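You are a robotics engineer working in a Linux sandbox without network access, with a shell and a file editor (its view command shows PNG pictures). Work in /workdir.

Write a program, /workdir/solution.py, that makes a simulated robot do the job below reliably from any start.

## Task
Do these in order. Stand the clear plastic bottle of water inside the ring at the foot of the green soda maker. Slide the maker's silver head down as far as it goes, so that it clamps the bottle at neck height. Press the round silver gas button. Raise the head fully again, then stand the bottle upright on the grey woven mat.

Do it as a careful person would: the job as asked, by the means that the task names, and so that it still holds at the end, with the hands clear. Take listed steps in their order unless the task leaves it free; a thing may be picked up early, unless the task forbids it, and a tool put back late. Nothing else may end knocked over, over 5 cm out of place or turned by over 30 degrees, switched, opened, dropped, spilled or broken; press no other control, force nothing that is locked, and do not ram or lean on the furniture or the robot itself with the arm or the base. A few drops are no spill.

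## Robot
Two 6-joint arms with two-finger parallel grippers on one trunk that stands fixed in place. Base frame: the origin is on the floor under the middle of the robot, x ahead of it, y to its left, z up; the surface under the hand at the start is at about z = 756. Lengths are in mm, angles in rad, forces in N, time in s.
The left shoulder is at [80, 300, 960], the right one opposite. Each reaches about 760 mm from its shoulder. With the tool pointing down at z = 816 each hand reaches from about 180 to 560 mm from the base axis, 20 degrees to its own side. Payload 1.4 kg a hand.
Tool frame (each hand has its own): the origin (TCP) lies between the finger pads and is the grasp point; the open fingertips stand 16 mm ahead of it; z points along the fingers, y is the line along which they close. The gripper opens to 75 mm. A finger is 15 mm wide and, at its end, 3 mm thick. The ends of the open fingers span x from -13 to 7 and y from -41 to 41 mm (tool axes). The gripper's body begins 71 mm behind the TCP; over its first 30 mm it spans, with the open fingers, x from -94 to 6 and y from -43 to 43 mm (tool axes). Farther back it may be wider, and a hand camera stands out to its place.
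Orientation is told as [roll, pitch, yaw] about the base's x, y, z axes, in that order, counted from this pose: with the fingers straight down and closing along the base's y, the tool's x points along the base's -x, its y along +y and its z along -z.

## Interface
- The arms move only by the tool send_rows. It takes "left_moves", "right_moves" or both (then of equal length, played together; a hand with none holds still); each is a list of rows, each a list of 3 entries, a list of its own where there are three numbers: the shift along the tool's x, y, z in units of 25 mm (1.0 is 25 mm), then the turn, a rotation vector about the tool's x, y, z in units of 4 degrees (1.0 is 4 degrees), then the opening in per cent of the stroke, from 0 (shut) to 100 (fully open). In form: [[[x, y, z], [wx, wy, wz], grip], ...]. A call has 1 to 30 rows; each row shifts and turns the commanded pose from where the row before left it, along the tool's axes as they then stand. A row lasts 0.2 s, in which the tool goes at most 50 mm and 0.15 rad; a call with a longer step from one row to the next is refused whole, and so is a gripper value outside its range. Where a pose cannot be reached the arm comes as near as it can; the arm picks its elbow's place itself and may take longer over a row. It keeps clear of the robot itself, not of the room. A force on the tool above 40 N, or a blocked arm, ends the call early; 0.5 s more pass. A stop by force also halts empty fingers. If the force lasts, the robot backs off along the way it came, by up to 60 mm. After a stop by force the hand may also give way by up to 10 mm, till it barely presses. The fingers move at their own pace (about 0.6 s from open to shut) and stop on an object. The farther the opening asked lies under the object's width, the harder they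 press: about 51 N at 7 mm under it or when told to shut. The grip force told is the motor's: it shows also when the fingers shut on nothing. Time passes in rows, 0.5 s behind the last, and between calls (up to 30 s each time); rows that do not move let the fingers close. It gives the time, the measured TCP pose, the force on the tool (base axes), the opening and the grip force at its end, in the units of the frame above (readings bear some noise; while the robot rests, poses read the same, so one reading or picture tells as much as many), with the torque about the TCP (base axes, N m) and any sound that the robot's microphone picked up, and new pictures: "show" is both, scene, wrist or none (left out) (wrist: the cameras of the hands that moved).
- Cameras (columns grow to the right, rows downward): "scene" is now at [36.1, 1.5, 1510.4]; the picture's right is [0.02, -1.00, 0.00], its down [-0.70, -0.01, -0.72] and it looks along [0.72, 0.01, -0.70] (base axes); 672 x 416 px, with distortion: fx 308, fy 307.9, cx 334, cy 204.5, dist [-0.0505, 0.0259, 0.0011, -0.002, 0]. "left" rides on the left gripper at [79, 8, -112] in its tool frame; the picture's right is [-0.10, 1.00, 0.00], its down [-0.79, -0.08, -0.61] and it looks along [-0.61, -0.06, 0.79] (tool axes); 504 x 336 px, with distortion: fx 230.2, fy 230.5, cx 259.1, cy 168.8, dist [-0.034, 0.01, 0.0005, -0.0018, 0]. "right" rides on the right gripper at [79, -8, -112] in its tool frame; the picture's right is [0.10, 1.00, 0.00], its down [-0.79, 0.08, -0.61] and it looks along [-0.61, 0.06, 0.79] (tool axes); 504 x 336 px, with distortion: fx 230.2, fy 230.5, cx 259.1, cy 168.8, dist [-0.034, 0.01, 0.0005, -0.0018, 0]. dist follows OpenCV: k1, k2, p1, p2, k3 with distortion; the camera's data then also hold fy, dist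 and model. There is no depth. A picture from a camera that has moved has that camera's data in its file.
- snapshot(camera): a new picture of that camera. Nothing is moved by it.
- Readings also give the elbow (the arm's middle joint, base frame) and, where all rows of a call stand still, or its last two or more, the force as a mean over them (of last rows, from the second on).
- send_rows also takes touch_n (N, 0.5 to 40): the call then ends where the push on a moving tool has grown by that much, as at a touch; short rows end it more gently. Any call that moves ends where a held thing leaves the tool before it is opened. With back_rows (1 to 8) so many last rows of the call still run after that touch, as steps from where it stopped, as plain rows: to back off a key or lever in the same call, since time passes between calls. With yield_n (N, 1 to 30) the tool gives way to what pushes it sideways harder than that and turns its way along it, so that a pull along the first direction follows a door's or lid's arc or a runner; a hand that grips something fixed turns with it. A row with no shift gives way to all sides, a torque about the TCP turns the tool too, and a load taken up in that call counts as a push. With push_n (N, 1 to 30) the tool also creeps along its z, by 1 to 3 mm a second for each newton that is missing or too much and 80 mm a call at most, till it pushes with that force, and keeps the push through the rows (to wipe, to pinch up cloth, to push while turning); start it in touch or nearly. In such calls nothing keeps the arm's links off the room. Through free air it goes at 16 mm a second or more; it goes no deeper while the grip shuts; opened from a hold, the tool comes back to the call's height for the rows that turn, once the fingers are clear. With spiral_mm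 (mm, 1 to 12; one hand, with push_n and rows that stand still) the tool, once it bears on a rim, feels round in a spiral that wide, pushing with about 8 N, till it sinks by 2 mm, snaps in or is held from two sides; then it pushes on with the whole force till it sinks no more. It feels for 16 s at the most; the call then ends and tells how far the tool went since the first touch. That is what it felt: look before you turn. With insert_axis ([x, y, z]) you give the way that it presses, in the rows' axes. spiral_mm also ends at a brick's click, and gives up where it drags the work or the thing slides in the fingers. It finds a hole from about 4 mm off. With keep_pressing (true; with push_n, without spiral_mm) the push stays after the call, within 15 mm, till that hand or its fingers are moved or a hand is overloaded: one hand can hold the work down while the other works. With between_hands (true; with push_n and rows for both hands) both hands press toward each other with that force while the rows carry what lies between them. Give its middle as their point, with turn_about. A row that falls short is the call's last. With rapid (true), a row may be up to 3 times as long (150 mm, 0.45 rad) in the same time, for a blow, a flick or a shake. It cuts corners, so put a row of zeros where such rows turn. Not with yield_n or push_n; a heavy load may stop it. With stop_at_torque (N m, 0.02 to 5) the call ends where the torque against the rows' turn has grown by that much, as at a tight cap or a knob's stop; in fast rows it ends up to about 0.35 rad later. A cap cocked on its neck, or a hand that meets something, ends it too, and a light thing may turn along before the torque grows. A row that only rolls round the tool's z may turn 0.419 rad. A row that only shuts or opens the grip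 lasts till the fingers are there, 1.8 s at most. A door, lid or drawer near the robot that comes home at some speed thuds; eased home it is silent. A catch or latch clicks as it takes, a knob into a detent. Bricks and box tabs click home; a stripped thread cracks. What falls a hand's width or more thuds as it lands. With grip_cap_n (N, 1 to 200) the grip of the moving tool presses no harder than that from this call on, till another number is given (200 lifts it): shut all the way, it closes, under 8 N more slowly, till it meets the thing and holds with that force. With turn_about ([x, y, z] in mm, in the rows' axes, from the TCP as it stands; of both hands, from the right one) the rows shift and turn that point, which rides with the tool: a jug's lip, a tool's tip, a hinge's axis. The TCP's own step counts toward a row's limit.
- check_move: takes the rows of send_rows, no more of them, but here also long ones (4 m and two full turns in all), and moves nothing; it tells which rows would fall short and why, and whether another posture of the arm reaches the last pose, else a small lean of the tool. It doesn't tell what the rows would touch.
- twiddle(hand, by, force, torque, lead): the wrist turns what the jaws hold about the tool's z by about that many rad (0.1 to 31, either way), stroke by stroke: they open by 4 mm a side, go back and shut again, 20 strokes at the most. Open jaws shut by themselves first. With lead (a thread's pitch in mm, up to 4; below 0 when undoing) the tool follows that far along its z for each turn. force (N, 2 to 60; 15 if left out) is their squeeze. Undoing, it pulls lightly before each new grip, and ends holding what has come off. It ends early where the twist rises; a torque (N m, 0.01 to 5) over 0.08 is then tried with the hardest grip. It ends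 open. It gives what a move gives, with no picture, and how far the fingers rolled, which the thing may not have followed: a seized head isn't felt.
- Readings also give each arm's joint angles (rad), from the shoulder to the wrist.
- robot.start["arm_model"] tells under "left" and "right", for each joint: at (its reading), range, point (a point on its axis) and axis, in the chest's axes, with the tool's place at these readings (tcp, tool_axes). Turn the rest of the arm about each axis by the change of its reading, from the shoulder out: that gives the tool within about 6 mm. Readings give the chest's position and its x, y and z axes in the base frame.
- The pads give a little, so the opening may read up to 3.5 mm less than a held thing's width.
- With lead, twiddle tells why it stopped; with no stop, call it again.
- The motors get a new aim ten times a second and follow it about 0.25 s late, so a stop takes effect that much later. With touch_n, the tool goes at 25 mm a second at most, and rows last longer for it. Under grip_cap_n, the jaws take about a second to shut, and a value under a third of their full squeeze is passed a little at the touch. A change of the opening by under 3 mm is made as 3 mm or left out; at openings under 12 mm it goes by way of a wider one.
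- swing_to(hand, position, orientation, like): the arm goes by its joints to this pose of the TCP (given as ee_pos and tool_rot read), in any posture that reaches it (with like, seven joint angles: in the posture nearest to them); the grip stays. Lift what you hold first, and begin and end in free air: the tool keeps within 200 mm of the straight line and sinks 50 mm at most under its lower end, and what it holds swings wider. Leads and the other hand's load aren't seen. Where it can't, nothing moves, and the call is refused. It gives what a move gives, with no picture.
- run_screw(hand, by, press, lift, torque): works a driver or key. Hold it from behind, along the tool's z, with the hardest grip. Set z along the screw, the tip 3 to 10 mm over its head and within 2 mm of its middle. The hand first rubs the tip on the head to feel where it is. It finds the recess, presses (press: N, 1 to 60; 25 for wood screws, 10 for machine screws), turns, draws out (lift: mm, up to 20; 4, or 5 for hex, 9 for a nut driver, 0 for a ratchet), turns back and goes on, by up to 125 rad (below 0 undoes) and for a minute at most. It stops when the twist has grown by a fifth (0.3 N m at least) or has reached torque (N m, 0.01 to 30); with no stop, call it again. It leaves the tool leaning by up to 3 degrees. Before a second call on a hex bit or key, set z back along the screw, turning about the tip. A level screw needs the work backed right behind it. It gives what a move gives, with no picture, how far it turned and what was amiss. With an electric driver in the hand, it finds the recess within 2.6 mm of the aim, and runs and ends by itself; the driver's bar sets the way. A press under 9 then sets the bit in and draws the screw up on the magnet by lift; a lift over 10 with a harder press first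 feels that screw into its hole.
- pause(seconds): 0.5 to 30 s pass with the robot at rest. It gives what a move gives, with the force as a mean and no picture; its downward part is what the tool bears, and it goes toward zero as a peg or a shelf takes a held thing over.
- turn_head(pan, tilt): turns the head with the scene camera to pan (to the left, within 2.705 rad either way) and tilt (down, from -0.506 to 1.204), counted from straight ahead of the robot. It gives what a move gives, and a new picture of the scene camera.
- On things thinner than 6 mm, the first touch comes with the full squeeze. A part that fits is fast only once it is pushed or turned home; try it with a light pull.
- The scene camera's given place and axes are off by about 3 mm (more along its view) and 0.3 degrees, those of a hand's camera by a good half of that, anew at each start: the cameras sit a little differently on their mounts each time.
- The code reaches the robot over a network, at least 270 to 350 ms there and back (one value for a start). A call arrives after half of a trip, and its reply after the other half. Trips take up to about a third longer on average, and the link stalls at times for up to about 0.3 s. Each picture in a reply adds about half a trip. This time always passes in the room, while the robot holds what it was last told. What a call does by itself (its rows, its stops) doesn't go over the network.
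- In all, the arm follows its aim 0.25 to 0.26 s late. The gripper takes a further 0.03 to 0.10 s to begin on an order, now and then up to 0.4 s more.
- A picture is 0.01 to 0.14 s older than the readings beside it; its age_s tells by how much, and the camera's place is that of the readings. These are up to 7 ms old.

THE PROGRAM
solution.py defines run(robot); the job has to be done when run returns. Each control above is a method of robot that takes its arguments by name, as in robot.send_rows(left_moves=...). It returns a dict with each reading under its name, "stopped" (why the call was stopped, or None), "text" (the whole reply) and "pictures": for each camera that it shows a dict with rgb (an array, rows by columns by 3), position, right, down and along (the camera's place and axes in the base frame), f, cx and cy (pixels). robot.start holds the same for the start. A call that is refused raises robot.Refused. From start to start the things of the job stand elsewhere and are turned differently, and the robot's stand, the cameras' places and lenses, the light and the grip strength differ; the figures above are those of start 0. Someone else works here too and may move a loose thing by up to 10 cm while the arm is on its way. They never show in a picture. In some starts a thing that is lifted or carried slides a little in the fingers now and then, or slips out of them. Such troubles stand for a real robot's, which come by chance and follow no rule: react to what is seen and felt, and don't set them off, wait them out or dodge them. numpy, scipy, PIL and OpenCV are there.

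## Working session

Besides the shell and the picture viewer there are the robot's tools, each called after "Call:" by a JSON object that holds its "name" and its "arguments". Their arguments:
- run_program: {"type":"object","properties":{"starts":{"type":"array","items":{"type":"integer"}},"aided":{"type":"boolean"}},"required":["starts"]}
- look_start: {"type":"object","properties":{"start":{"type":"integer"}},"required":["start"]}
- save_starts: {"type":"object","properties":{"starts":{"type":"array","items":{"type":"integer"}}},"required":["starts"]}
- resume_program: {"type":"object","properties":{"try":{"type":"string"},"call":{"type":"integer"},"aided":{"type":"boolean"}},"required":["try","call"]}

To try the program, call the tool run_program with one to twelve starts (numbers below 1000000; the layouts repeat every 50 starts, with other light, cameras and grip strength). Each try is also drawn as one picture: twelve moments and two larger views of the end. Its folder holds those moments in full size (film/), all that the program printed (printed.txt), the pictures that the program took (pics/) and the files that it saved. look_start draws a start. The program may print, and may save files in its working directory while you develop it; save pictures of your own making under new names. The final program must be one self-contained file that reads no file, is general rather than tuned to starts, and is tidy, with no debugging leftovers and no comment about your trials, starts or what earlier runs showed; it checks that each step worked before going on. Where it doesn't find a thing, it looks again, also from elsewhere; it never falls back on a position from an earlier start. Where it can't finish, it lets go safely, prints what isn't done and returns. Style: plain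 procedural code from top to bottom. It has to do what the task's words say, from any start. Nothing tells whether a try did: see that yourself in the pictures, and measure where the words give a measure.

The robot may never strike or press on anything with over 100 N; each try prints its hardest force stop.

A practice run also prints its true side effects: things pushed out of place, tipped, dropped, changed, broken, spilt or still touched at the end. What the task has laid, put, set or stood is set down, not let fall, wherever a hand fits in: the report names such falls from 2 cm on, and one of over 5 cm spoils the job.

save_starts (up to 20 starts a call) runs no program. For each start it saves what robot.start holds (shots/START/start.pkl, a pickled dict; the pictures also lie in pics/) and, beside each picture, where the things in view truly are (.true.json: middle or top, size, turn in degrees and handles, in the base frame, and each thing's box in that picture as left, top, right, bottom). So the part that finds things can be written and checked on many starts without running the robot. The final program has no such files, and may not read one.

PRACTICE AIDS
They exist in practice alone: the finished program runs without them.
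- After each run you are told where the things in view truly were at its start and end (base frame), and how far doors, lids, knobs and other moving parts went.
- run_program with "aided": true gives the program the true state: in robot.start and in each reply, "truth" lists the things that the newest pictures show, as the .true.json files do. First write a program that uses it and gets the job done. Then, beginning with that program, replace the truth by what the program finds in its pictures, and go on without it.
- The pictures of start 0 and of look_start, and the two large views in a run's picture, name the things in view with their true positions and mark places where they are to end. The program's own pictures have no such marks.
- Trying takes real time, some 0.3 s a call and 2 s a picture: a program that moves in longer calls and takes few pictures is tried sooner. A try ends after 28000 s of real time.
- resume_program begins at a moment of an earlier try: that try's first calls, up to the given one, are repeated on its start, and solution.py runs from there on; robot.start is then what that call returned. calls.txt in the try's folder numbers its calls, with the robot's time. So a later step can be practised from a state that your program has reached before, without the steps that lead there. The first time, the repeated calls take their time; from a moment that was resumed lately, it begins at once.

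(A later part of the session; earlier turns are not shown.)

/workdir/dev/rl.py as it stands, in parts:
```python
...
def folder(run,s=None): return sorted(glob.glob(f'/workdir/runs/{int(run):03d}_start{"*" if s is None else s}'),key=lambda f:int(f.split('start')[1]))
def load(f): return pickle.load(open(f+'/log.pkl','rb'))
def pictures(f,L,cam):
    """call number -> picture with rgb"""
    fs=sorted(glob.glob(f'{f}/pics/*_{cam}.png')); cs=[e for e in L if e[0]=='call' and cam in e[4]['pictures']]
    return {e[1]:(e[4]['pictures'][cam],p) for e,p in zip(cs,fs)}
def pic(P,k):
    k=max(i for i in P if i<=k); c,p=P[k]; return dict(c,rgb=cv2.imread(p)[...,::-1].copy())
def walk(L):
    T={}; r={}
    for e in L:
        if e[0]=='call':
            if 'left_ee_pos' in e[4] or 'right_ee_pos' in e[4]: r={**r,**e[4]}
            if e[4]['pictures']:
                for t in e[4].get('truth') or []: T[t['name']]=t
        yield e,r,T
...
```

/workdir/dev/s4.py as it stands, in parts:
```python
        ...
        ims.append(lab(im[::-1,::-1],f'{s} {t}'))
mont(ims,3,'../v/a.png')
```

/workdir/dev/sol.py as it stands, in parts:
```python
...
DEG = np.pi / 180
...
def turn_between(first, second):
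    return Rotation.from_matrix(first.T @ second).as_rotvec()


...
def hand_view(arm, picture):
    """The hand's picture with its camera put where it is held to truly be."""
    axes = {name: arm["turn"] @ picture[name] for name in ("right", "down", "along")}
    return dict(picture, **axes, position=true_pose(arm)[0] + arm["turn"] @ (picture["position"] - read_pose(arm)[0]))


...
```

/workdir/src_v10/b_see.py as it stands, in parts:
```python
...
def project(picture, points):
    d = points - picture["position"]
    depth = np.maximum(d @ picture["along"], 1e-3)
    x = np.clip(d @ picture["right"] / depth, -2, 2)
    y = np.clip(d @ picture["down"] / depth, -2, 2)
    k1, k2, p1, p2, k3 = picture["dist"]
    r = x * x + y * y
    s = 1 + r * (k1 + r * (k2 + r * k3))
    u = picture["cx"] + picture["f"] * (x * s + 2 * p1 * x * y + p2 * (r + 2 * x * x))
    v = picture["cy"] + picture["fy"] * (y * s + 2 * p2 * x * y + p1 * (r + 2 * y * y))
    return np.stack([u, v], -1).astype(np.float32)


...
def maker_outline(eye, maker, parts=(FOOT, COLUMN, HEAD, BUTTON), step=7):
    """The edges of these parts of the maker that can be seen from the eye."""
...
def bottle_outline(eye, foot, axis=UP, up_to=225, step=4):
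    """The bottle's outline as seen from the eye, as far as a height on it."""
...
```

Call:
{"name": "run_program", "arguments": {"starts": [420012,430018,440029,450017,460045,470042,480001,490036,500002,510014,520032,530011]}}

```text
start 420012: the program ran to its end; ended at 315 s after 148 calls; force stops 0; side effects: none; picture: runs/040_start420012/film.png
truly, at the start (base frame, mm): soda bottle middle [488.0, -217.0, 869.0], turned -88.0 degrees; soda maker bottle seat top [562.0, -70.0, 777.0], turned -90.0 degrees; soda maker head middle [575.0, -70.0, 1084.0], slid to 0.8 (shut 0.0, open 58.0); soda maker gas button middle [680.0, -70.0, 1151.0], slid to -0.0 (shut 0.0, open 3.0); woven table mat middle [555.0, 260.0, 758.0], its own corners [[715.0, 502.0, 758.0], [384.0, 488.0, 760.0], [401.0, 27.0, 758.0], [732.0, 41.0, 759.0]], 100% lying open; soda maker middle [615.0, -70.0, 952.0], turned -90.0 degrees
truly, at the end (base frame, mm): soda bottle middle [550.0, 254.0, 870.0], turned -32.0 degrees; soda maker bottle seat top [562.0, -70.0, 777.0], turned -90.0 degrees; soda maker head middle [575.0, -70.0, 1084.0], slid to 0.2 (shut 0.0, open 58.0); soda maker gas button middle [680.0, -70.0, 1151.0], slid to -0.0 (shut 0.0, open 3.0); woven table mat middle [555.0, 260.0, 758.0], its own corners [[715.0, 502.0, 758.0], [384.0, 488.0, 760.0], [401.0, 27.0, 758.0], [732.0, 41.0, 759.0]], 100% lying open
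truly, parts that move: soda maker head slides from 0 (shut) to 58 (open) mm: 0.8 at the start, 0 to 58 on the way, 0.2 at the end; soda maker gas button slides from 0 (shut) to 3 (open) mm: -0 at the start, -0 to 3 on the way, -0 at the end
Done: the water is fizzed and the bottle stands on the mat.

start 430018: the program ran to its end; ended at 362 s after 180 calls; force stops 0; side effects: none; picture: runs/040_start430018/film.png
truly, at the start (base frame, mm): soda bottle middle [491.0, -302.0, 869.0], turned -129.0 degrees; soda maker bottle seat top [562.0, -70.0, 777.0], turned -90.0 degrees; soda maker head middle [575.0, -70.0, 1084.0], slid to 0.8 (shut 0.0, open 58.0); soda maker gas button middle [680.0, -70.0, 1151.0], slid to -0.0 (shut 0.0, open 3.0); woven table mat middle [555.0, 260.0, 758.0], its own corners [[715.0, 502.0, 758.0], [384.0, 488.0, 760.0], [401.0, 27.0, 758.0], [732.0, 41.0, 759.0]], 100% lying open; soda maker middle [615.0, -70.0, 952.0], turned -90.0 degrees
truly, at the end (base frame, mm): soda bottle middle [543.0, 253.0, 870.0], turned -59.0 degrees; soda maker bottle seat top [561.0, -71.0, 777.0], turned -90.0 degrees; soda maker head middle [574.0, -71.0, 1084.0], slid to 0.1 (shut 0.0, open 58.0); soda maker gas button middle [679.0, -70.0, 1151.0], slid to -0.0 (shut 0.0, open 3.0); woven table mat middle [555.0, 260.0, 758.0], its own corners [[715.0, 502.0, 758.0], [384.0, 488.0, 760.0], [401.0, 27.0, 758.0], [732.0, 41.0, 759.0]], 100% lying open
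truly, parts that move: soda maker head slides from 0 (shut) to 58 (open) mm: 0.8 at the start, 0 to 58 on the way, 0.1 at the end; soda maker gas button slides from 0 (shut) to 3 (open) mm: -0 at the start, -0 to 3 on the way, -0 at the end
Trouble, trying to stand the bottle on the mat: the bottle has left the fingers
Done: the water is fizzed and the bottle stands on the mat.

start 440029: the program ran to its end; ended at 354 s after 168 calls; force stops 0; side effects: none; picture: runs/040_start440029/film.png
truly, at the start (base frame, mm): soda bottle middle [431.0, -144.0, 869.0], turned -60.0 degrees; soda maker bottle seat top [562.0, -120.0, 777.0], turned -90.0 degrees; soda maker head middle [575.0, -120.0, 1084.0], slid to 0.8 (shut 0.0, open 58.0); soda maker gas button middle [680.0, -120.0, 1151.0], slid to -0.0 (shut 0.0, open 3.0); woven table mat middle [555.0, 210.0, 758.0], its own corners [[715.0, 452.0, 758.0], [384.0, 438.0, 760.0], [401.0, -23.0, 758.0], [732.0, -9.0, 759.0]], 100% lying open; soda maker middle [615.0, -120.0, 952.0], turned -90.0 degrees
truly, at the end (base frame, mm): soda bottle middle [533.0, 222.0, 870.0], turned -88.0 degrees; soda maker bottle seat top [563.0, -122.0, 777.0], turned -89.0 degrees; soda maker head middle [576.0, -122.0, 1084.0], slid to 0.2 (shut 0.0, open 58.0); soda maker gas button middle [681.0, -120.0, 1151.0], slid to -0.0 (shut 0.0, open 3.0); woven table mat middle [555.0, 210.0, 758.0], its own corners [[715.0, 452.0, 758.0], [384.0, 438.0, 760.0], [401.0, -23.0, 758.0], [732.0, -9.0, 759.0]], 100% lying open
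truly, parts that move: soda maker head slides from 0 (shut) to 58 (open) mm: 0.8 at the start, 0 to 58 on the way, 0.2 at the end; soda maker gas button slides from 0 (shut) to 3 (open) mm: -0 at the start, -0 to 3 on the way, -0 at the end
Done: the water is fizzed and the bottle stands on the mat.

start 450017: the program ran to its end; ended at 389 s after 185 calls; force stops 0; side effects: none; picture: runs/040_start450017/film.png
truly, at the start (base frame, mm): soda bottle middle [448.0, 69.0, 869.0], turned -93.0 degrees; soda maker bottle seat top [412.0, 313.0, 777.0], turned -45.0 degrees; soda maker head middle [421.0, 322.0, 1084.0], slid to 0.8 (shut 0.0, open 58.0); soda maker gas button middle [495.0, 396.0, 1151.0], slid to -0.0 (shut 0.0, open 3.0); woven table mat middle [174.0, 541.0, 758.0], its own corners [[116.0, 825.0, 758.0], [-109.0, 581.0, 760.0], [229.0, 267.0, 758.0], [453.0, 511.0, 759.0]], 100% lying open; soda maker middle [449.0, 350.0, 952.0], turned -45.0 degrees
truly, at the end (base frame, mm): soda bottle middle [319.0, 480.0, 870.0], turned -89.0 degrees; soda maker bottle seat top [412.0, 312.0, 777.0], turned -44.0 degrees; soda maker head middle [421.0, 321.0, 1084.0], slid to 0.1 (shut 0.0, open 58.0); soda maker gas button middle [495.0, 396.0, 1151.0], slid to -0.0 (shut 0.0, open 3.0); woven table mat middle [174.0, 541.0, 758.0], its own corners [[116.0, 825.0, 758.0], [-109.0, 581.0, 760.0], [229.0, 267.0, 758.0], [453.0, 511.0, 759.0]], 100% lying open; soda maker middle [449.0, 350.0, 952.0], turned -44.0 degrees
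truly, parts that move: soda maker head slides from 0 (shut) to 58 (open) mm: 0.8 at the start, 0 to 58 on the way, 0.1 at the end; soda maker gas button slides from 0 (shut) to 3 (open) mm: -0 at the start, -0 to 3 on the way, -0 at the end
Done: the water is fizzed and the bottle stands on the mat.

start 460045: the program ran to its end; ended at 337 s after 157 calls; force stops 0; side effects: none; picture: runs/040_start460045/film.png
truly, at the start (base frame, mm): soda bottle middle [382.0, -351.0, 869.0], turned 87.0 degrees; soda maker bottle seat top [512.0, -120.0, 777.0], turned -90.0 degrees; soda maker head middle [525.0, -120.0, 1084.0], slid to 0.8 (shut 0.0, open 58.0); soda maker gas button middle [630.0, -120.0, 1151.0], slid to -0.0 (shut 0.0, open 3.0); woven table mat middle [505.0, 210.0, 758.0], its own corners [[665.0, 452.0, 758.0], [334.0, 438.0, 760.0], [351.0, -23.0, 758.0], [682.0, -9.0, 759.0]], 100% lying open; soda maker middle [565.0, -120.0, 952.0], turned -90.0 degrees
truly, at the end (base frame, mm): soda bottle middle [474.0, 211.0, 870.0], turned 149.0 degrees; soda maker bottle seat top [512.0, -120.0, 777.0], turned -90.0 degrees; soda maker head middle [525.0, -120.0, 1084.0], slid to 0.2 (shut 0.0, open 58.0); soda maker gas button middle [630.0, -120.0, 1151.0], slid to -0.0 (shut 0.0, open 3.0); woven table mat middle [505.0, 210.0, 758.0], its own corners [[665.0, 452.0, 758.0], [334.0, 438.0, 760.0], [351.0, -23.0, 758.0], [682.0, -9.0, 759.0]], 100% lying open
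truly, parts that move: soda maker head slides from 0 (shut) to 58 (open) mm: 0.8 at the start, 0 to 58 on the way, 0.2 at the end; soda maker gas button slides from 0 (shut) to 3 (open) mm: -0 at the start, -0 to 3 on the way, -0 at the end
Done: the water is fizzed and the bottle stands on the mat.

start 470042: the program ran to its end; ended at 302 s after 149 calls; force stops 0; side effects: none; picture: runs/040_start470042/film.png
truly, at the start (base frame, mm): soda bottle middle [369.0, -261.0, 869.0], turned -128.0 degrees; soda maker bottle seat top [512.0, -20.0, 777.0], turned -90.0 degrees; soda maker head middle [525.0, -20.0, 1084.0], slid to 0.8 (shut 0.0, open 58.0); soda maker gas button middle [630.0, -20.0, 1151.0], slid to -0.0 (shut 0.0, open 3.0); woven table mat middle [505.0, 310.0, 758.0], its own corners [[665.0, 552.0, 758.0], [334.0, 538.0, 760.0], [351.0, 77.0, 758.0], [682.0, 91.0, 759.0]], 100% lying open; soda maker middle [565.0, -20.0, 952.0], turned -90.0 degrees; flowered dining chair middle [775.0, -312.0, 492.0], turned -180.0 degrees
truly, at the end (base frame, mm): soda bottle middle [492.0, 300.0, 870.0], turned -69.0 degrees; soda maker bottle seat top [512.0, -20.0, 777.0], turned -90.0 degrees; soda maker head middle [525.0, -20.0, 1084.0], slid to 0.2 (shut 0.0, open 58.0); soda maker gas button middle [630.0, -20.0, 1151.0], slid to -0.0 (shut 0.0, open 3.0); woven table mat middle [505.0, 310.0, 758.0], its own corners [[665.0, 552.0, 758.0], [334.0, 538.0, 760.0], [351.0, 77.0, 758.0], [682.0, 91.0, 759.0]], 100% lying open
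truly, parts that move: soda maker head slides from 0 (shut) to 58 (open) mm: 0.8 at the start, 0 to 58 on the way, 0.2 at the end; soda maker gas button slides from 0 (shut) to 3 (open) mm: -0 at the start, -0 to 3 on the way, -0 at the end
Done: the water is fizzed and the bottle stands on the mat.

start 480001: the program ran to its end; ended at 318 s after 149 calls; force stops 0; side effects: none; picture: runs/040_start480001/film.png
truly, at the start (base frame, mm): soda bottle middle [464.0, -247.0, 869.0], turned -9.0 degrees; soda maker bottle seat top [512.0, -120.0, 777.0], turned -90.0 degrees; soda maker head middle [525.0, -120.0, 1084.0], slid to 0.8 (shut 0.0, open 58.0); soda maker gas button middle [630.0, -120.0, 1151.0], slid to -0.0 (shut 0.0, open 3.0); woven table mat middle [505.0, 210.0, 758.0], its own corners [[665.0, 452.0, 758.0], [334.0, 438.0, 760.0], [351.0, -23.0, 758.0], [682.0, -9.0, 759.0]], 100% lying open; soda maker middle [565.0, -120.0, 952.0], turned -90.0 degrees
truly, at the end (base frame, mm): soda bottle middle [509.0, 210.0, 870.0], turned 39.0 degrees; soda maker bottle seat top [512.0, -120.0, 777.0], turned -90.0 degrees; soda maker head middle [525.0, -120.0, 1084.0], slid to 0.2 (shut 0.0, open 58.0); soda maker gas button middle [630.0, -120.0, 1151.0], slid to -0.0 (shut 0.0, open 3.0); woven table mat middle [505.0, 210.0, 758.0], its own corners [[665.0, 452.0, 758.0], [334.0, 438.0, 760.0], [351.0, -23.0, 758.0], [682.0, -9.0, 759.0]], 100% lying open
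truly, parts that move: soda maker head slides from 0 (shut) to 58 (open) mm: 0.8 at the start, 0 to 58 on the way, 0.2 at the end; soda maker gas button slides from 0 (shut) to 3 (open) mm: -0 at the start, -0 to 3 on the way, -0 at the end
Done: the water is fizzed and the bottle stands on the mat.

start 490036: the program ran to its end; ended at 320 s after 160 calls; force stops 0; side effects: none; picture: runs/040_start490036/film.png
truly, at the start (base frame, mm): soda bottle middle [425.0, -369.0, 869.0], turned 96.0 degrees; soda maker bottle seat top [512.0, -120.0, 777.0], turned -90.0 degrees; soda maker head middle [525.0, -120.0, 1084.0], slid to 0.8 (shut 0.0, open 58.0); soda maker gas button middle [630.0, -120.0, 1151.0], slid to -0.0 (shut 0.0, open 3.0); woven table mat middle [505.0, 210.0, 758.0], its own corners [[665.0, 452.0, 758.0], [334.0, 438.0, 760.0], [351.0, -23.0, 758.0], [682.0, -9.0, 759.0]], 100% lying open; soda maker middle [565.0, -120.0, 952.0], turned -90.0 degrees
truly, at the end (base frame, mm): soda bottle middle [529.0, 187.0, 870.0], turned 80.0 degrees; soda maker bottle seat top [512.0, -120.0, 777.0], turned -90.0 degrees; soda maker head middle [525.0, -120.0, 1084.0], slid to 0.2 (shut 0.0, open 58.0); soda maker gas button middle [630.0, -120.0, 1151.0], slid to -0.0 (shut 0.0, open 3.0); woven table mat middle [505.0, 210.0, 758.0], its own corners [[665.0, 452.0, 758.0], [334.0, 438.0, 760.0], [351.0, -23.0, 758.0], [682.0, -9.0, 759.0]], 100% lying open
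truly, parts that move: soda maker head slides from 0 (shut) to 58 (open) mm: 0.8 at the start, 0 to 58 on the way, 0.2 at the end; soda maker gas button slides from 0 (shut) to 3 (open) mm: -0 at the start, -0 to 2.9 on the way, -0 at the end
Done: the water is fizzed and the bottle stands on the mat.

start 500002: the program ran to its end; ended at 334 s after 159 calls; force stops 0; side effects: none; picture: runs/040_start500002/film.png
truly, at the start (base frame, mm): soda bottle middle [386.0, -144.0, 869.0], turned 102.0 degrees; soda maker bottle seat top [512.0, -70.0, 777.0], turned -90.0 degrees; soda maker head middle [525.0, -70.0, 1084.0], slid to 0.8 (shut 0.0, open 58.0); soda maker gas button middle [630.0, -70.0, 1151.0], slid to -0.0 (shut 0.0, open 3.0); woven table mat middle [505.0, 260.0, 758.0], its own corners [[665.0, 502.0, 758.0], [334.0, 488.0, 760.0], [351.0, 27.0, 758.0], [682.0, 41.0, 759.0]], 100% lying open; soda maker middle [565.0, -70.0, 952.0], turned -90.0 degrees
truly, at the end (base frame, mm): soda bottle middle [546.0, 267.0, 870.0], turned 147.0 degrees; soda maker bottle seat top [512.0, -70.0, 777.0], turned -90.0 degrees; soda maker head middle [525.0, -70.0, 1084.0], slid to 0.2 (shut 0.0, open 58.0); soda maker gas button middle [630.0, -70.0, 1151.0], slid to -0.0 (shut 0.0, open 3.0); woven table mat middle [505.0, 260.0, 758.0], its own corners [[665.0, 502.0, 758.0], [334.0, 488.0, 760.0], [351.0, 27.0, 758.0], [682.0, 41.0, 759.0]], 100% lying open
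truly, parts that move: soda maker head slides from 0 (shut) to 58 (open) mm: 0.8 at the start, 0 to 58 on the way, 0.2 at the end; soda maker gas button slides from 0 (shut) to 3 (open) mm: -0 at the start, -0 to 2.9 on the way, -0 at the end
Done: the water is fizzed and the bottle stands on the mat.

start 510014: the program ran to its end; ended at 255 s after 138 calls; force stops 0; side effects: none; picture: runs/040_start510014/film.png
truly, at the start (base frame, mm): soda bottle middle [386.0, -156.0, 869.0], turned 139.0 degrees; soda maker bottle seat top [512.0, -20.0, 777.0], turned -90.0 degrees; soda maker head middle [525.0, -20.0, 1084.0], slid to 0.8 (shut 0.0, open 58.0); soda maker gas button middle [630.0, -20.0, 1151.0], slid to -0.0 (shut 0.0, open 3.0); woven table mat middle [505.0, 310.0, 758.0], its own corners [[665.0, 552.0, 758.0], [334.0, 538.0, 760.0], [351.0, 77.0, 758.0], [682.0, 91.0, 759.0]], 100% lying open; soda maker middle [565.0, -20.0, 952.0], turned -90.0 degrees
truly, at the end (base frame, mm): soda bottle middle [440.0, 132.0, 870.0], turned 53.0 degrees; soda maker bottle seat top [512.0, -20.0, 777.0], turned -90.0 degrees; soda maker head middle [525.0, -20.0, 1084.0], slid to 0.8 (shut 0.0, open 58.0); soda maker gas button middle [630.0, -20.0, 1151.0], slid to -0.0 (shut 0.0, open 3.0); woven table mat middle [505.0, 310.0, 758.0], its own corners [[665.0, 552.0, 758.0], [334.0, 538.0, 760.0], [351.0, 77.0, 758.0], [682.0, 91.0, 759.0]], 100% lying open
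truly, parts that move: soda maker head slides from 0 (shut) to 58 (open) mm: 0.8 at the start, 0.8 to 0.8 on the way, 0.8 at the end; soda maker gas button slides from 0 (shut) to 3 (open) mm: -0 at the start, -0 to -0 on the way, -0 at the end
Trouble, trying to stand the bottle in the ring: the hand's camera can't confirm where the hand is
Trouble, trying to stand the bottle in the ring: the hand's camera can't confirm where the hand is
Trouble, trying to stand the bottle in the ring: the hand's camera can't confirm where the hand is
Trouble, trying to stand the bottle in the ring: the bottle or the ring is not where it should be
Trouble, trying to stand the bottle in the ring: the bottle or the ring is not where it should be
Not done: stand the bottle in the ring; slide the head down; press the gas button; raise the head; stand the bottle on the mat

start 520032: the program ran to its end; ended at 313 s after 145 calls; force stops 0; side effects: none; picture: runs/040_start520032/film.png
truly, at the start (base frame, mm): soda bottle middle [357.0, -177.0, 869.0], turned 102.0 degrees; soda maker bottle seat top [512.0, -70.0, 777.0], turned -90.0 degrees; soda maker head middle [525.0, -70.0, 1084.0], slid to 0.8 (shut 0.0, open 58.0); soda maker gas button middle [630.0, -70.0, 1151.0], slid to -0.0 (shut 0.0, open 3.0); woven table mat middle [505.0, 260.0, 758.0], its own corners [[665.0, 502.0, 758.0], [334.0, 488.0, 760.0], [351.0, 27.0, 758.0], [682.0, 41.0, 759.0]], 100% lying open; soda maker middle [565.0, -70.0, 952.0], turned -90.0 degrees
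truly, at the end (base frame, mm): soda bottle middle [543.0, 231.0, 870.0], turned 144.0 degrees; soda maker bottle seat top [512.0, -70.0, 777.0], turned -90.0 degrees; soda maker head middle [525.0, -70.0, 1084.0], slid to 0.2 (shut 0.0, open 58.0); soda maker gas button middle [630.0, -70.0, 1151.0], slid to -0.0 (shut 0.0, open 3.0); woven table mat middle [505.0, 260.0, 758.0], its own corners [[665.0, 502.0, 758.0], [334.0, 488.0, 760.0], [351.0, 27.0, 758.0], [682.0, 41.0, 759.0]], 100% lying open
truly, parts that move: soda maker head slides from 0 (shut) to 58 (open) mm: 0.8 at the start, 0 to 58 on the way, 0.2 at the end; soda maker gas button slides from 0 (shut) to 3 (open) mm: -0 at the start, -0 to 3 on the way, -0 at the end
Done: the water is fizzed and the bottle stands on the mat.

start 530011: the program ran to its end; ended at 321 s after 154 calls; force stops 0; side effects: none; picture: runs/040_start530011/film.png
truly, at the start (base frame, mm): soda bottle middle [528.0, -300.0, 869.0], turned 173.0 degrees; soda maker bottle seat top [562.0, -120.0, 777.0], turned -90.0 degrees; soda maker head middle [575.0, -120.0, 1084.0], slid to 0.8 (shut 0.0, open 58.0); soda maker gas button middle [680.0, -120.0, 1151.0], slid to -0.0 (shut 0.0, open 3.0); woven table mat middle [555.0, 210.0, 758.0], its own corners [[715.0, 452.0, 758.0], [384.0, 438.0, 760.0], [401.0, -23.0, 758.0], [732.0, -9.0, 759.0]], 100% lying open
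truly, at the end (base frame, mm): soda bottle middle [559.0, 203.0, 870.0], turned -131.0 degrees; soda maker bottle seat top [562.0, -120.0, 777.0], turned -90.0 degrees; soda maker head middle [575.0, -120.0, 1084.0], slid to 0.2 (shut 0.0, open 58.0); soda maker gas button middle [680.0, -120.0, 1151.0], slid to -0.0 (shut 0.0, open 3.0); woven table mat middle [555.0, 210.0, 758.0], its own corners [[715.0, 452.0, 758.0], [384.0, 438.0, 760.0], [401.0, -23.0, 758.0], [732.0, -9.0, 759.0]], 100% lying open
truly, parts that move: soda maker head slides from 0 (shut) to 58 (open) mm: 0.8 at the start, 0 to 58 on the way, 0.2 at the end; soda maker gas button slides from 0 (shut) to 3 (open) mm: -0 at the start, -0 to 3 on the way, -0 at the end
Done: the water is fizzed and the bottle stands on the mat.
```

```bash
cd /workdir; python dev/rl.py 40 510014 - | cut -c1-230
```

```text
0 0s step name=find the soda maker and the bottle
8 15s eye shift=[ 3.4 -0.6 -3.1]
9 17s step name=stand the bottle in the ring
10 19s maker maker=[514.5 -17.3]/-0.2/0 score=0.56 drop=0.19
11 22s bottle foot=[ 388.3 -153.8  756.5] score=0.52
11 22s plan R [ 328. -577. 1303.] cost=2.54 rest=[]
14 27s sight R [ 421. -110. 1112.] sh [ -3.  -3. -12.] tn [-3.5 -0.6 -1.1] score=0.40 bscore=0 ok=True
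14 27s plan R [ 421. -110. 1112.] cost=2.80 rest=[]
17 33s bottle foot=[ 388.3 -153.8  756.5] score=0.52
19 36s sight R [ 352. -219.  963.] sh [  2.  -7. -16.] tn [-0.5 -1.6 -0.8] score=0.26 bscore=0.20 ok=False
21 39s sight R [ 341. -197.  980.] sh [-9. 15.  2.] tn [-1.5  0.9 -4.4] score=0.27 bscore=0.23 ok=True
23 43s sight R [ 338. -202.  973.] sh [-16.  26.   9.] tn [-1.1  0.7 -5.8] score=0.23 bscore=0.23 ok=True
23 43s trouble text=the hand's camera can't confirm where the hand is
27 52s step name=stand the bottle in the ring
28 53s maker maker=[514.4 -17.3]/-0.2/0 score=0.56 drop=0.22
29 55s bottle foot=[ 388.4 -153.8  756.5] score=0.52
29 55s plan R [ 312. -551. 1314.] cost=2.72 rest=[]
32 61s sight R [ 430. -138. 1113.] sh [-9. -1. -3.] tn [-5.8  0.7 -2.3] score=0.34 bscore=0 ok=True
34 64s sight R [ 418. -110. 1118.] sh [-13.  -1.  -5.] tn [-7.3  1.2 -3. ] score=0.33 bscore=0 ok=True
34 64s plan R [ 418. -110. 1118.] cost=4.52 rest=[]
37 69s bottle foot=[ 388.3 -153.8  756.5] score=0.52
39 72s sight R [ 350. -199.  975.] sh [-7. 13.  4.] tn [-1.5  0.7 -3. ] score=0.24 bscore=0.17 ok=False
41 75s sight R [ 344. -194.  979.] sh [-13.  18.   8.] tn [-1.6  2.  -5.3] score=0.24 bscore=0.22 ok=True
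43 78s sight R [ 334. -204.  964.] sh [-25.  29.   6.] tn [-1.4  1.  -7.4] score=0.22 bscore=0.23 ok=True
43 78s trouble text=the hand's camera can't confirm where the hand is
47 87s step name=stand the bottle in the ring
48 88s maker maker=[514.4 -17.2]/-0.3/0 score=0.56 drop=0.23
49 91s bottle foot=[ 388.3 -153.8  756.5] score=0.52
49 91s plan R [ 304. -548. 1310.] cost=2.07 rest=[]
52 96s sight R [ 438. -136. 1115.] sh [-7.  1. -4.] tn [-5.4  0.5 -2.6] score=0.35 bscore=0 ok=True
54 99s sight R [ 429. -109. 1115.] sh [  0.   2. -11.] tn [-2.4 -0.4 -2.3] score=0.40 bscore=0 ok=True
54 99s plan R [ 429. -109. 1115.] cost=2.85 rest=[]
57 104s bottle foot=[ 388.3 -153.8  756.5] score=0.52
59 107s sight R [ 333. -210.  976.] sh [-11.   6.  -1.] tn [-1.1 -0.1 -2.7] score=0.26 bscore=0.20 ok=False
61 110s sight R [ 335. -204.  979.] sh [-10.  12.   2.] tn [-1.1  0.8 -4.5] score=0.28 bscore=0.22 ok=True
63 113s sight R [ 340. -195.  979.] sh [-17.  30.  13.] tn [-1.6  1.6 -6.4] score=0.24 bscore=0.25 ok=True
63 113s trouble text=the hand's camera can't confirm where the hand is
67 122s step name=stand the bottle in the ring
68 123s maker maker=[514.4 -17.2]/-0.3/0 score=0.56 drop=0.22
69 125s bottle foot=[ 388.4 -153.8  756.5] score=0.51
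69 125s plan L [ 328.  576. 1304.] cost=2.87 rest=[]
72 131s sight L [ 415.   73. 1134.] sh [-6. -3.  8.] tn [-1.1 -2.7 -0.9] score=0.49 bscore=0 ok=True
72 131s plan L [ 415.   73. 1134.] cost=2.93 rest=[]
75 137s bottle foot=None score=0.12
77 141s sight L [ 312. -129.  958.] sh [-11.   3.  -1.] tn [-0.4 -1.7 -2.1] score=0.28 bscore=0.39 ok=True
78 141s bottle foot=[ 389.2 -154.   756.5] score=0.36
80 145s sight L [ 363. -150.  967.] sh [-11.   1.  -2.] tn [-0.3 -2.3 -1.7] score=0.31 bscore=0.43 ok=True
82 149s taken L [ 386. -155.  969.]
85 154s hold L [ 387. -153.  987.] slid=[1.1 2.1 1.1] turned=[-0.7  0.1  0. ] score=0.32
86 156s maker maker=[514.3 -17.1]/-0.3/0 score=0.57 drop=0.15
86 156s gate L [ 387. -153.  987.] gate=[467.1 114.7 776.5] azimuth=-70.31
89 165s hold L [ 466.  115. 1006.] slid=[ 2.4  0.9 -3. ] turned=[0.8 1.1 0. ] score=0.37
91 168s ring L [ 466.  116. 1006.] maker=[514.5 -17.3]/-0.1/0 score=0.54 seen=[485.3 111.1 790.7] axis=ax[-0.  -1.7] held=([465.9 114.5 790.7] ax[ 0.2 -0.1]) bscore=0.24
91 168s trouble text=the bottle or the ring is not where it should be
101 187s step name=stand the bottle in the ring
102 188s maker maker=[514.4 -17.3]/-0.2/0 score=0.55 drop=0.23
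103 190s bottle foot=[469.2 121.  756.5] score=0.22
103 190s plan L [ 315.  577. 1299.] cost=1.44 rest=[]
106 198s sight L [ 418.   78. 1138.] sh [-14.   6.   8.] tn [-0.3 -2.1 -2.1] score=0.45 bscore=0 ok=True
106 198s plan L [ 418.   78. 1138.] cost=1.81 rest=[]
109 203s bottle foot=None score=0.23
111 207s sight L [419. 173. 959.] sh [-11.   6.   1.] tn [-0.6 -3.3 -1.5] score=0.33 bscore=0.39 ok=True
112 207s bottle foot=None score=0.20
114 211s sight L [452. 140. 969.] sh [-11.   8.   1.] tn [-1.3 -2.7 -1.9] score=0.28 bscore=0.39 ok=True
116 216s taken L [467. 122. 969.]
118 219s hold L [466. 123. 986.] slid=[ 2.7 -1.1  3.6] turned=[-0.9  0.9  0. ] score=0.33
119 221s maker maker=[514.6 -17.4]/-0.2/0 score=0.56 drop=0.21
119 221s gate L [466. 122. 986.] gate=[478.7 118.  776.5] azimuth=-75.17
122 228s hold L [ 477.  120. 1002.] slid=[ 1.7 -1.6  3.5] turned=[-0.2  0.8  0. ] score=0.35
124 230s ring L [ 478.  121. 1005.] maker=[514.5 -17.4]/-0.1/0 score=0.54 seen=[489.  110.2 790. ] axis=ax[-0.1 -0.9] held=([478.5 118.2 790. ] ax[ 0. -0.]) bscore=0.27
126 233s ring L [ 468.  129. 1003.] maker=[514.5 -17.4]/-0.1/0 score=0.54 seen=[502.1 111.5 787.6] axis=ax[ 0.4 -0.9] held=([477.7 118.7 787.6] ax[ 0.3 -0. ]) bscore=0.27
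128 236s ring L [ 443.  137. 1004.] maker=[514.5 -17.3]/-0.1/0 score=0.54 seen=[507.2 111.9 788.6] axis=ax[ 0.6 -0.8] held=([477.3 118.9 788.6] ax[ 0.4 -0.1]) bscore=0.21
128 236s trouble text=the bottle or the ring is not where it should be
```

View /workdir/runs/040_start510014/film.png

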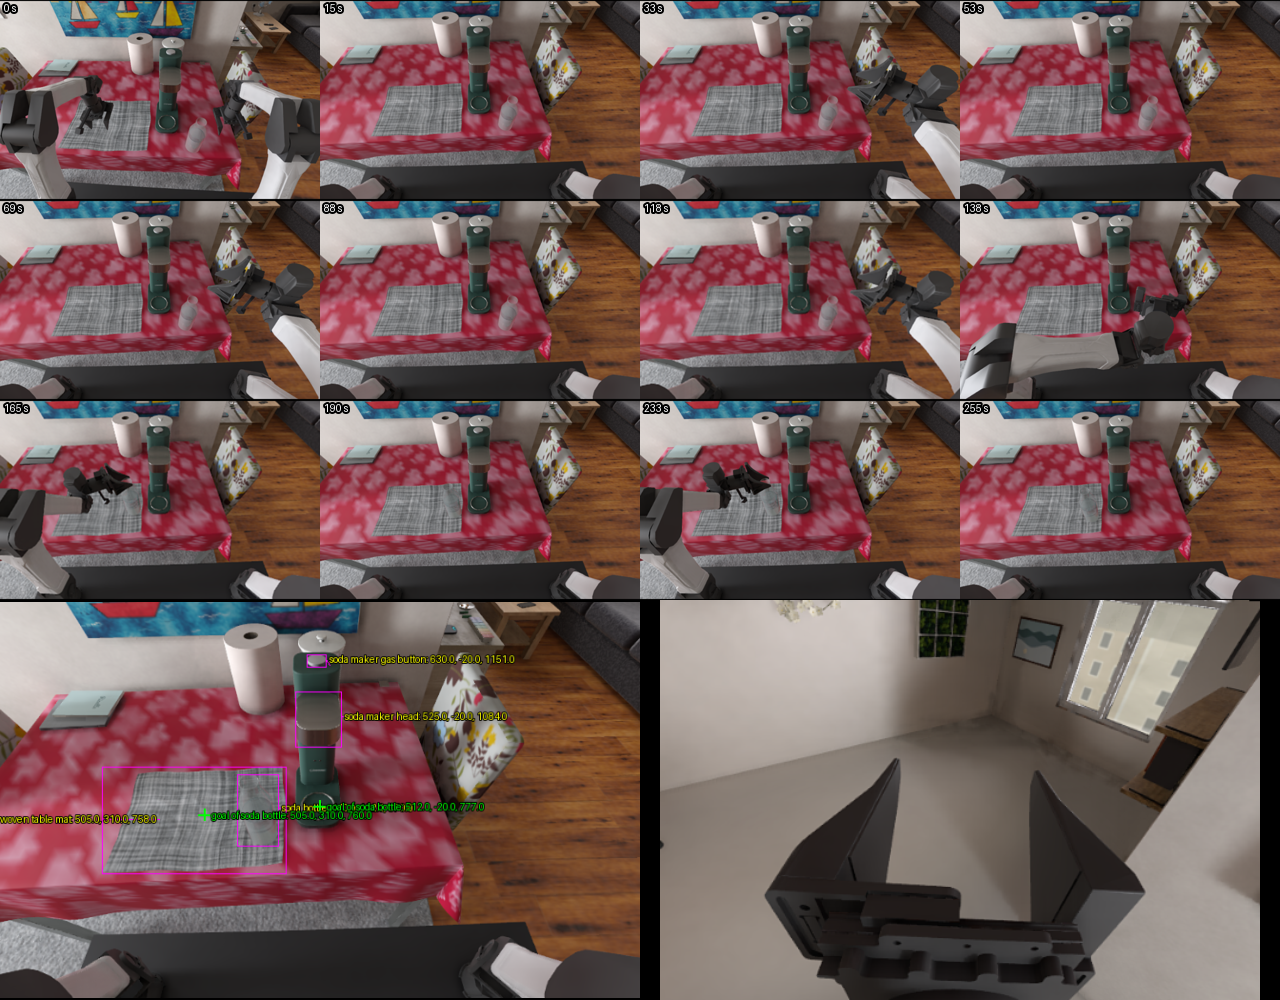

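```bash
cd /workdir/dev; sed -n 140,274p ../src/b_see.py; cat > z63.py <<'E'
from rl import *
f=folder(sys.argv[1],sys.argv[2])[0]; L=load(f); ks=list(map(int,sys.argv[3:])); out=[]
for e,r,T in walk(L):
    if e[0]=='note' and e[2]=='sight' and e[1] in ks:
        a=dict(e[3],reply=r); m=e[4]; p=pic(pictures(f,L,a['hand']),e[1]); v=sol.hand_view(a,p)
        im=cv2.resize(p['rgb'],None,fx=1.5,fy=1.5,interpolation=cv2.INTER_CUBIC); im2=im.copy()
        for o,c in ((sol.maker_outline(v['position'],m['maker'],step=5),(0,255,0)),)+(((sol.bottle_outline(v['position'],m['foot'],step=2),(255,0,0)),) if m['foot'] is not None else ()):
            for q in sol.project(v,o[:,:3]): cv2.circle(im2,(int(q[0]*1.5+.25),int(q[1]*1.5+.25)),1,c,-1)
        cv2.putText(im,str(e[1]),(10,30),0,1,(255,255,0),2); out.append(np.hstack([im,im2]))
cv2.imwrite('../v/a.png',np.vstack(out)[...,::-1])
E
python z63.py 40 510014 14 19 23
```

```text
def bottle_outline(eye, foot, axis=UP, up_to=225, step=4):
    """The bottle's outline as seen from the eye, as far as a height on it."""
    rotation = turn_by(np.cross(UP, axis))
    eye = (eye - foot) @ rotation
    facing, distance = np.arctan2(eye[1], eye[0]), np.hypot(eye[0], eye[1])
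    rows = []
    for (z0, r0), (z1, r1) in zip(BOTTLE, BOTTLE[1:]):
        slope = (r1 - r0) / (z1 - z0)
        grazing = (r0 + slope * (eye[2] - z0)) / distance
        for side in (-1, 1) if abs(grazing) < 1 else ():
            out = heading(facing + side * np.arccos(grazing))
            rows += [[*(out * (r0 + slope * (z - z0)) + UP * z), *(out * slope + UP)]
                     for z in np.arange(z0 + step / 2, z1, step)]
    for (z, radius), span in ((BOTTLE[0], 1.5), (BOTTLE[-1], np.pi)):
        rows += [[*(heading(a) * radius + UP * z), *heading(a + np.pi / 2)]
                 for a in facing + np.linspace(-span, span, int(2.5 * span * radius / step))]
    rows = np.array(rows)
    return placed(rows[rows[:, 2] <= up_to], foot, rotation)


# ---------------------------------------------------------------- finding things with the head camera

def fit_maker(picture, field, maker, reach, parts=(FOOT, COLUMN, HEAD, BUTTON)):
    """The maker's place within about reach of a guess, and the fit's score."""
    outline = maker_outline(picture["position"], maker, parts)
    shift, rotation, score = fit_outline(picture, field, outline, maker["seat"], [reach, reach, 0, 0, 0, reach / 100])
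    return dict(maker, seat=maker["seat"] + shift, yaw=maker["yaw"] + np.arctan2(rotation[1, 0], rotation[0, 0])), score


def find_maker(picture, drop):
    """Start from the near end of each large green patch. None if no patch fits."""
    red, green, blue = colours(picture)
    grid = level_grid(TABLE + 10, 4)
    mask = values_at(picture, (green - np.maximum(red, 0.9 * blue)) / (green + red + 20), grid) > 0.04
    mask = cv2.morphologyEx(mask.astype(np.uint8), cv2.MORPH_OPEN, np.ones((3, 3)))
    count, labels, stats, _ = cv2.connectedComponentsWithStats(mask)
    field, fits = edge_field(picture), []
    for label in [k for k in range(1, count) if stats[k, cv2.CC_STAT_AREA] > 400]:
        away = grid[labels == label] - picture["position"]
        distance = np.hypot(away[:, 0], away[:, 1])
        front = away[distance < distance.min() + 25].mean(0)
        bearing = np.arctan2(front[1], front[0])
        seat = np.r_[(picture["position"] + front + 50 * heading(bearing))[:2], SEAT]
        for yaw in bearing + np.array([-25, 0, 25]) * DEG:
            fits.append(fit_maker(picture, field, dict(seat=seat, yaw=yaw, drop=drop), 15))
    if not fits:
        return None
    maker, score = fit_maker(picture, field, max(fits, key=lambda fit: fit[1])[0], 4)
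    print("maker score", score)  #DBG
    return maker if score > 0.25 else None


def head_drop(picture, maker):
    """How far the maker's head stands below its highest place."""
    field, fits = edge_field(picture), []
    maker = fit_maker(picture, field, maker, 2, (FOOT, COLUMN, BUTTON))[0]
    for drop in np.linspace(0, HEAD_TRAVEL, 4):
        outline = maker_outline(picture["position"], dict(maker, drop=drop), (HEAD,), 3)
        shift, _, score = fit_outline(picture, field, outline, maker["seat"], [0, 0, 10, 0, 0, 0], 500, 30)
        fits.append((score, drop - shift[2]))
    return max(fits)[1]


def fit_bottle(picture, field, foot, reach, lean=0.0, axis=UP, up_to=225):
    """The bottle's foot and axis near a guess, and the fit's score. The foot's height is taken as known."""
    outline = bottle_outline(picture["position"], foot, axis, up_to)
    shift, rotation, score = fit_outline(picture, field, outline, foot, [reach, reach, 0, lean, lean, 0], 3000, 60)
    return foot + shift, rotation @ axis, score


def on_table(picture, grid):
    """Which points of a level grid lie within the red tablecloth."""
    red, green, blue = colours(picture)
    cloth = values_at(picture, (red > 1.4 * green + 10) & (blue > 0.9 * green), grid) > 0.5
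    cloth = cv2.morphologyEx(cloth.astype(np.uint8), cv2.MORPH_OPEN, np.ones((5, 5)))
    if cloth.any():
        cloth = cv2.fillConvexPoly(cloth, cv2.convexHull(cv2.findNonZero(cloth)), 1)
    return cloth > 0


def weave(picture, blur):
    """How much fine texture the picture shows."""
    grey = picture["rgb"].astype(np.float32).mean(2)
    return gaussian_filter(np.abs(gaussian_filter(grey, 0.7) - gaussian_filter(grey, 2)) / (grey + 20), blur)


def veil(picture, feet):
    """How far colour and weave are washed out within a bottle's shape at each of these places."""
    vivid = np.minimum(np.maximum(saturation(picture) / 0.45, weave(picture, 1.3) / 0.03), 1)
    away = (feet - picture["position"]) * [1, 1, 0]
    away /= np.linalg.norm(away, axis=2, keepdims=True)
    across = np.cross(UP, away)
    inside = [feet + UP * z + across * w for z in (0, 50, 100, 150) for w in (-25, 0, 25)]
    outside = [feet + UP * z + across * w for z in (0, 50, 100, 150) for w in (-54, 54)] + [feet - away * 58] * 3
    inside, outside = (np.mean([values_at(picture, vivid, points) for points in side], 0) for side in (inside, outside))
    return outside - inside


def find_bottle(picture, near=None):
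    """Where the bottle stands on the table: a washed-out shape with its outline. None if nowhere.
    Against the weave the outline is faint, which will do near a place where the bottle is expected."""
    grid = level_grid(TABLE, 6)
    in_view = np.ones(picture["rgb"].shape[:2])
    likely = on_table(picture, grid) & (values_at(picture, in_view, grid + UP * NECK) > 0.5)
    if near is not None:
        likely &= np.linalg.norm((grid - near)[..., :2], axis=2) < 160
    washed = veil(picture, grid) * likely
    peaks = (washed == cv2.dilate(washed, np.ones((9, 9)))) & (washed > 0.1)
    field, fits = edge_field(picture), []
    for guess in grid[peaks][np.argsort(-washed[peaks])[:8]]:
        foot, _, score = fit_bottle(picture, field, guess, 12)
        fits.append((score + 0.4 * veil(picture, foot[None, None]).item(), score, foot))
    print("bottle scores", [(round(float(f[0]), 2), round(float(f[1]), 2)) for f in sorted(fits, key=lambda f: -f[0])[:3]])  #DBG
    merit, score, foot = max(fits, key=lambda fit: fit[0], default=(0, 0, None))
    return foot if score > 0.33 or (near is not None and merit > 0.33) else None


def woven(picture):
    """Where the picture shows grey weave."""
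    return (saturation(picture) < 0.25) & (weave(picture, 2.5) > 0.012)


def find_mat(picture):
    """Points on the woven patch within the tablecloth, and how far each lies from its edge. None if there is none."""
    grid = level_grid(TABLE + 3, 4)
    mask = (values_at(picture, woven(picture), grid) > 0.5) & on_table(picture, grid)
    mask = cv2.morphologyEx(mask.astype(np.uint8), cv2.MORPH_CLOSE, np.ones((3, 3)))
    depth = 4 * cv2.distanceTransform(np.pad(mask, 1), cv2.DIST_L2, 5)[1:-1, 1:-1]
    if depth.max() < 65:
        return None
    labels = cv2.connectedComponents((depth > 55).astype(np.uint8))[1]
    inner = labels == labels.flat[depth.argmax()]
    return grid[inner], depth[inner]
```

View /workdir/v/a.png

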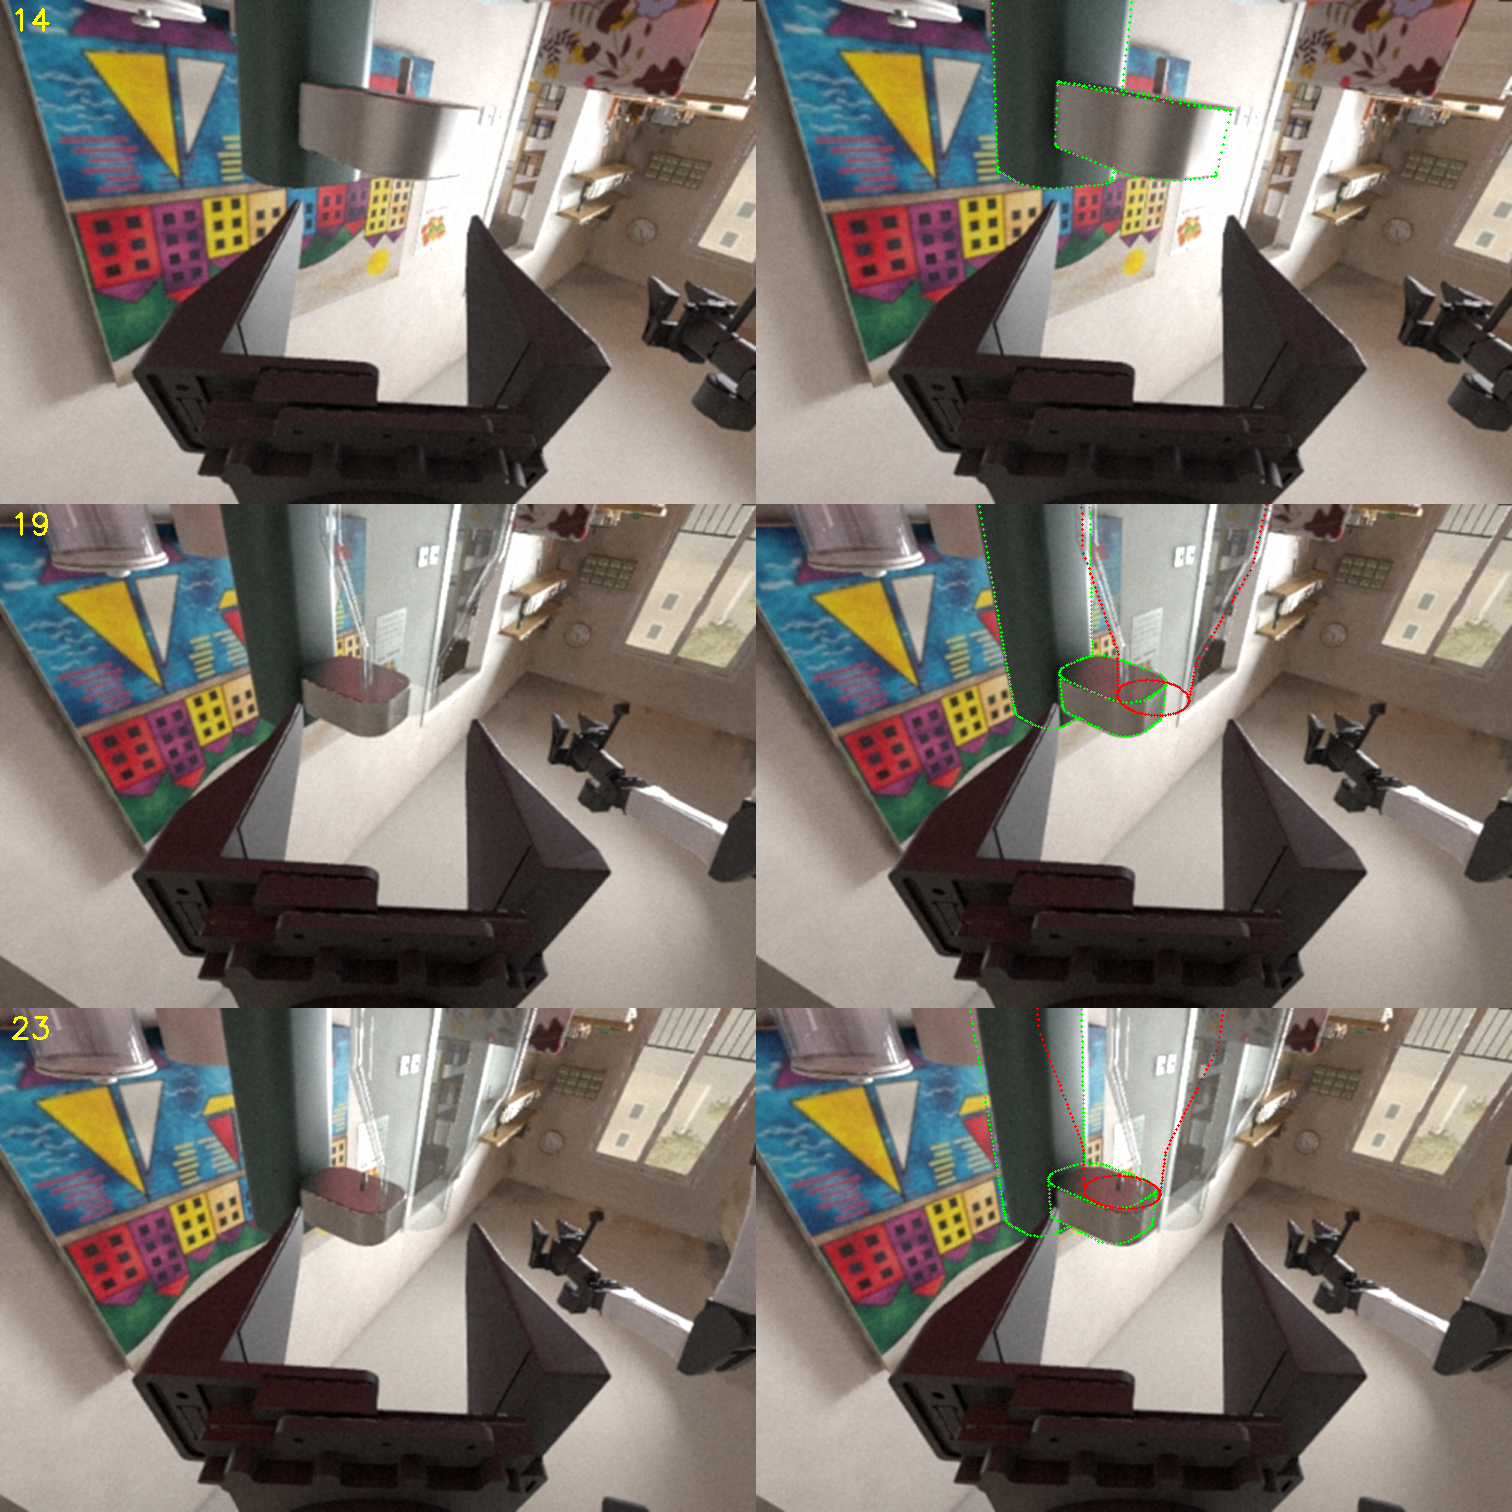

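```bash
cd /workdir/dev; cat > z64.py <<'E'
import os
from rl import *
C=[]
for run in range(26,60):
    for f in folder(run):
        if not os.path.exists(f+'/log.pkl'): continue
        L=load(f); P={}; last={}
        for e,r,T in walk(L):
            if e[0]!='note': continue
            _,k,tag,a,m=e
            if tag=='sight':
                h=a['hand']
                if h not in P: P[h]=pictures(f,L,h)
                if k in P[h] and h in last: C.append(dict(f=f.split('/')[-1],k=k,arm=dict(a,shift=last[h][0],turn=last[h][1],reply={n:v for n,v in r.items() if n.startswith(h)}),out=(a['shift'],a['turn']),pic=P[h][k],**m))
                if m['ok']: last[h]=a['shift'],a['turn']
            elif a: last[a['hand']]=a['shift'],a['turn']
pickle.dump(C,open('cases_sight.pkl','wb'))
B=[c for c in C if c['foot'] is not None]; M=[c for c in C if c['foot'] is None]
print(len(B),len(M))
q=[0,1,2,5,10,25,50,90]
np.set_printoptions(precision=2)
print('both',np.percentile([c['score'] for c in B],q),'\nbottle',np.percentile([c['bscore'] for c in B],q),'\nmaker',np.percentile([c['score'] for c in M],q))
np.set_printoptions(precision=0)
for c in C:
    d=c['out'][0]-c['arm']['shift']
    if not c['ok'] or (c['foot'] is not None and (c['bscore']<0.27 or np.linalg.norm(d)>17)): print(c['f'],c['k'],c['arm']['hand'][0],'was',c['arm']['sighted'],'ok',c['ok'],'%.2f %.2f'%(c['score'],c['bscore']),d,sol.turn_between(c['arm']['turn'],c['out'][1])/DEG)
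E
python z64.py
```

```text
Traceback (most recent call last):
  File "/workdir/dev/z64.py", line 15, in <module>
    if m['ok']: last[h]=a['shift'],a['turn']
       ~^^^^^^
KeyError: 'ok'
```

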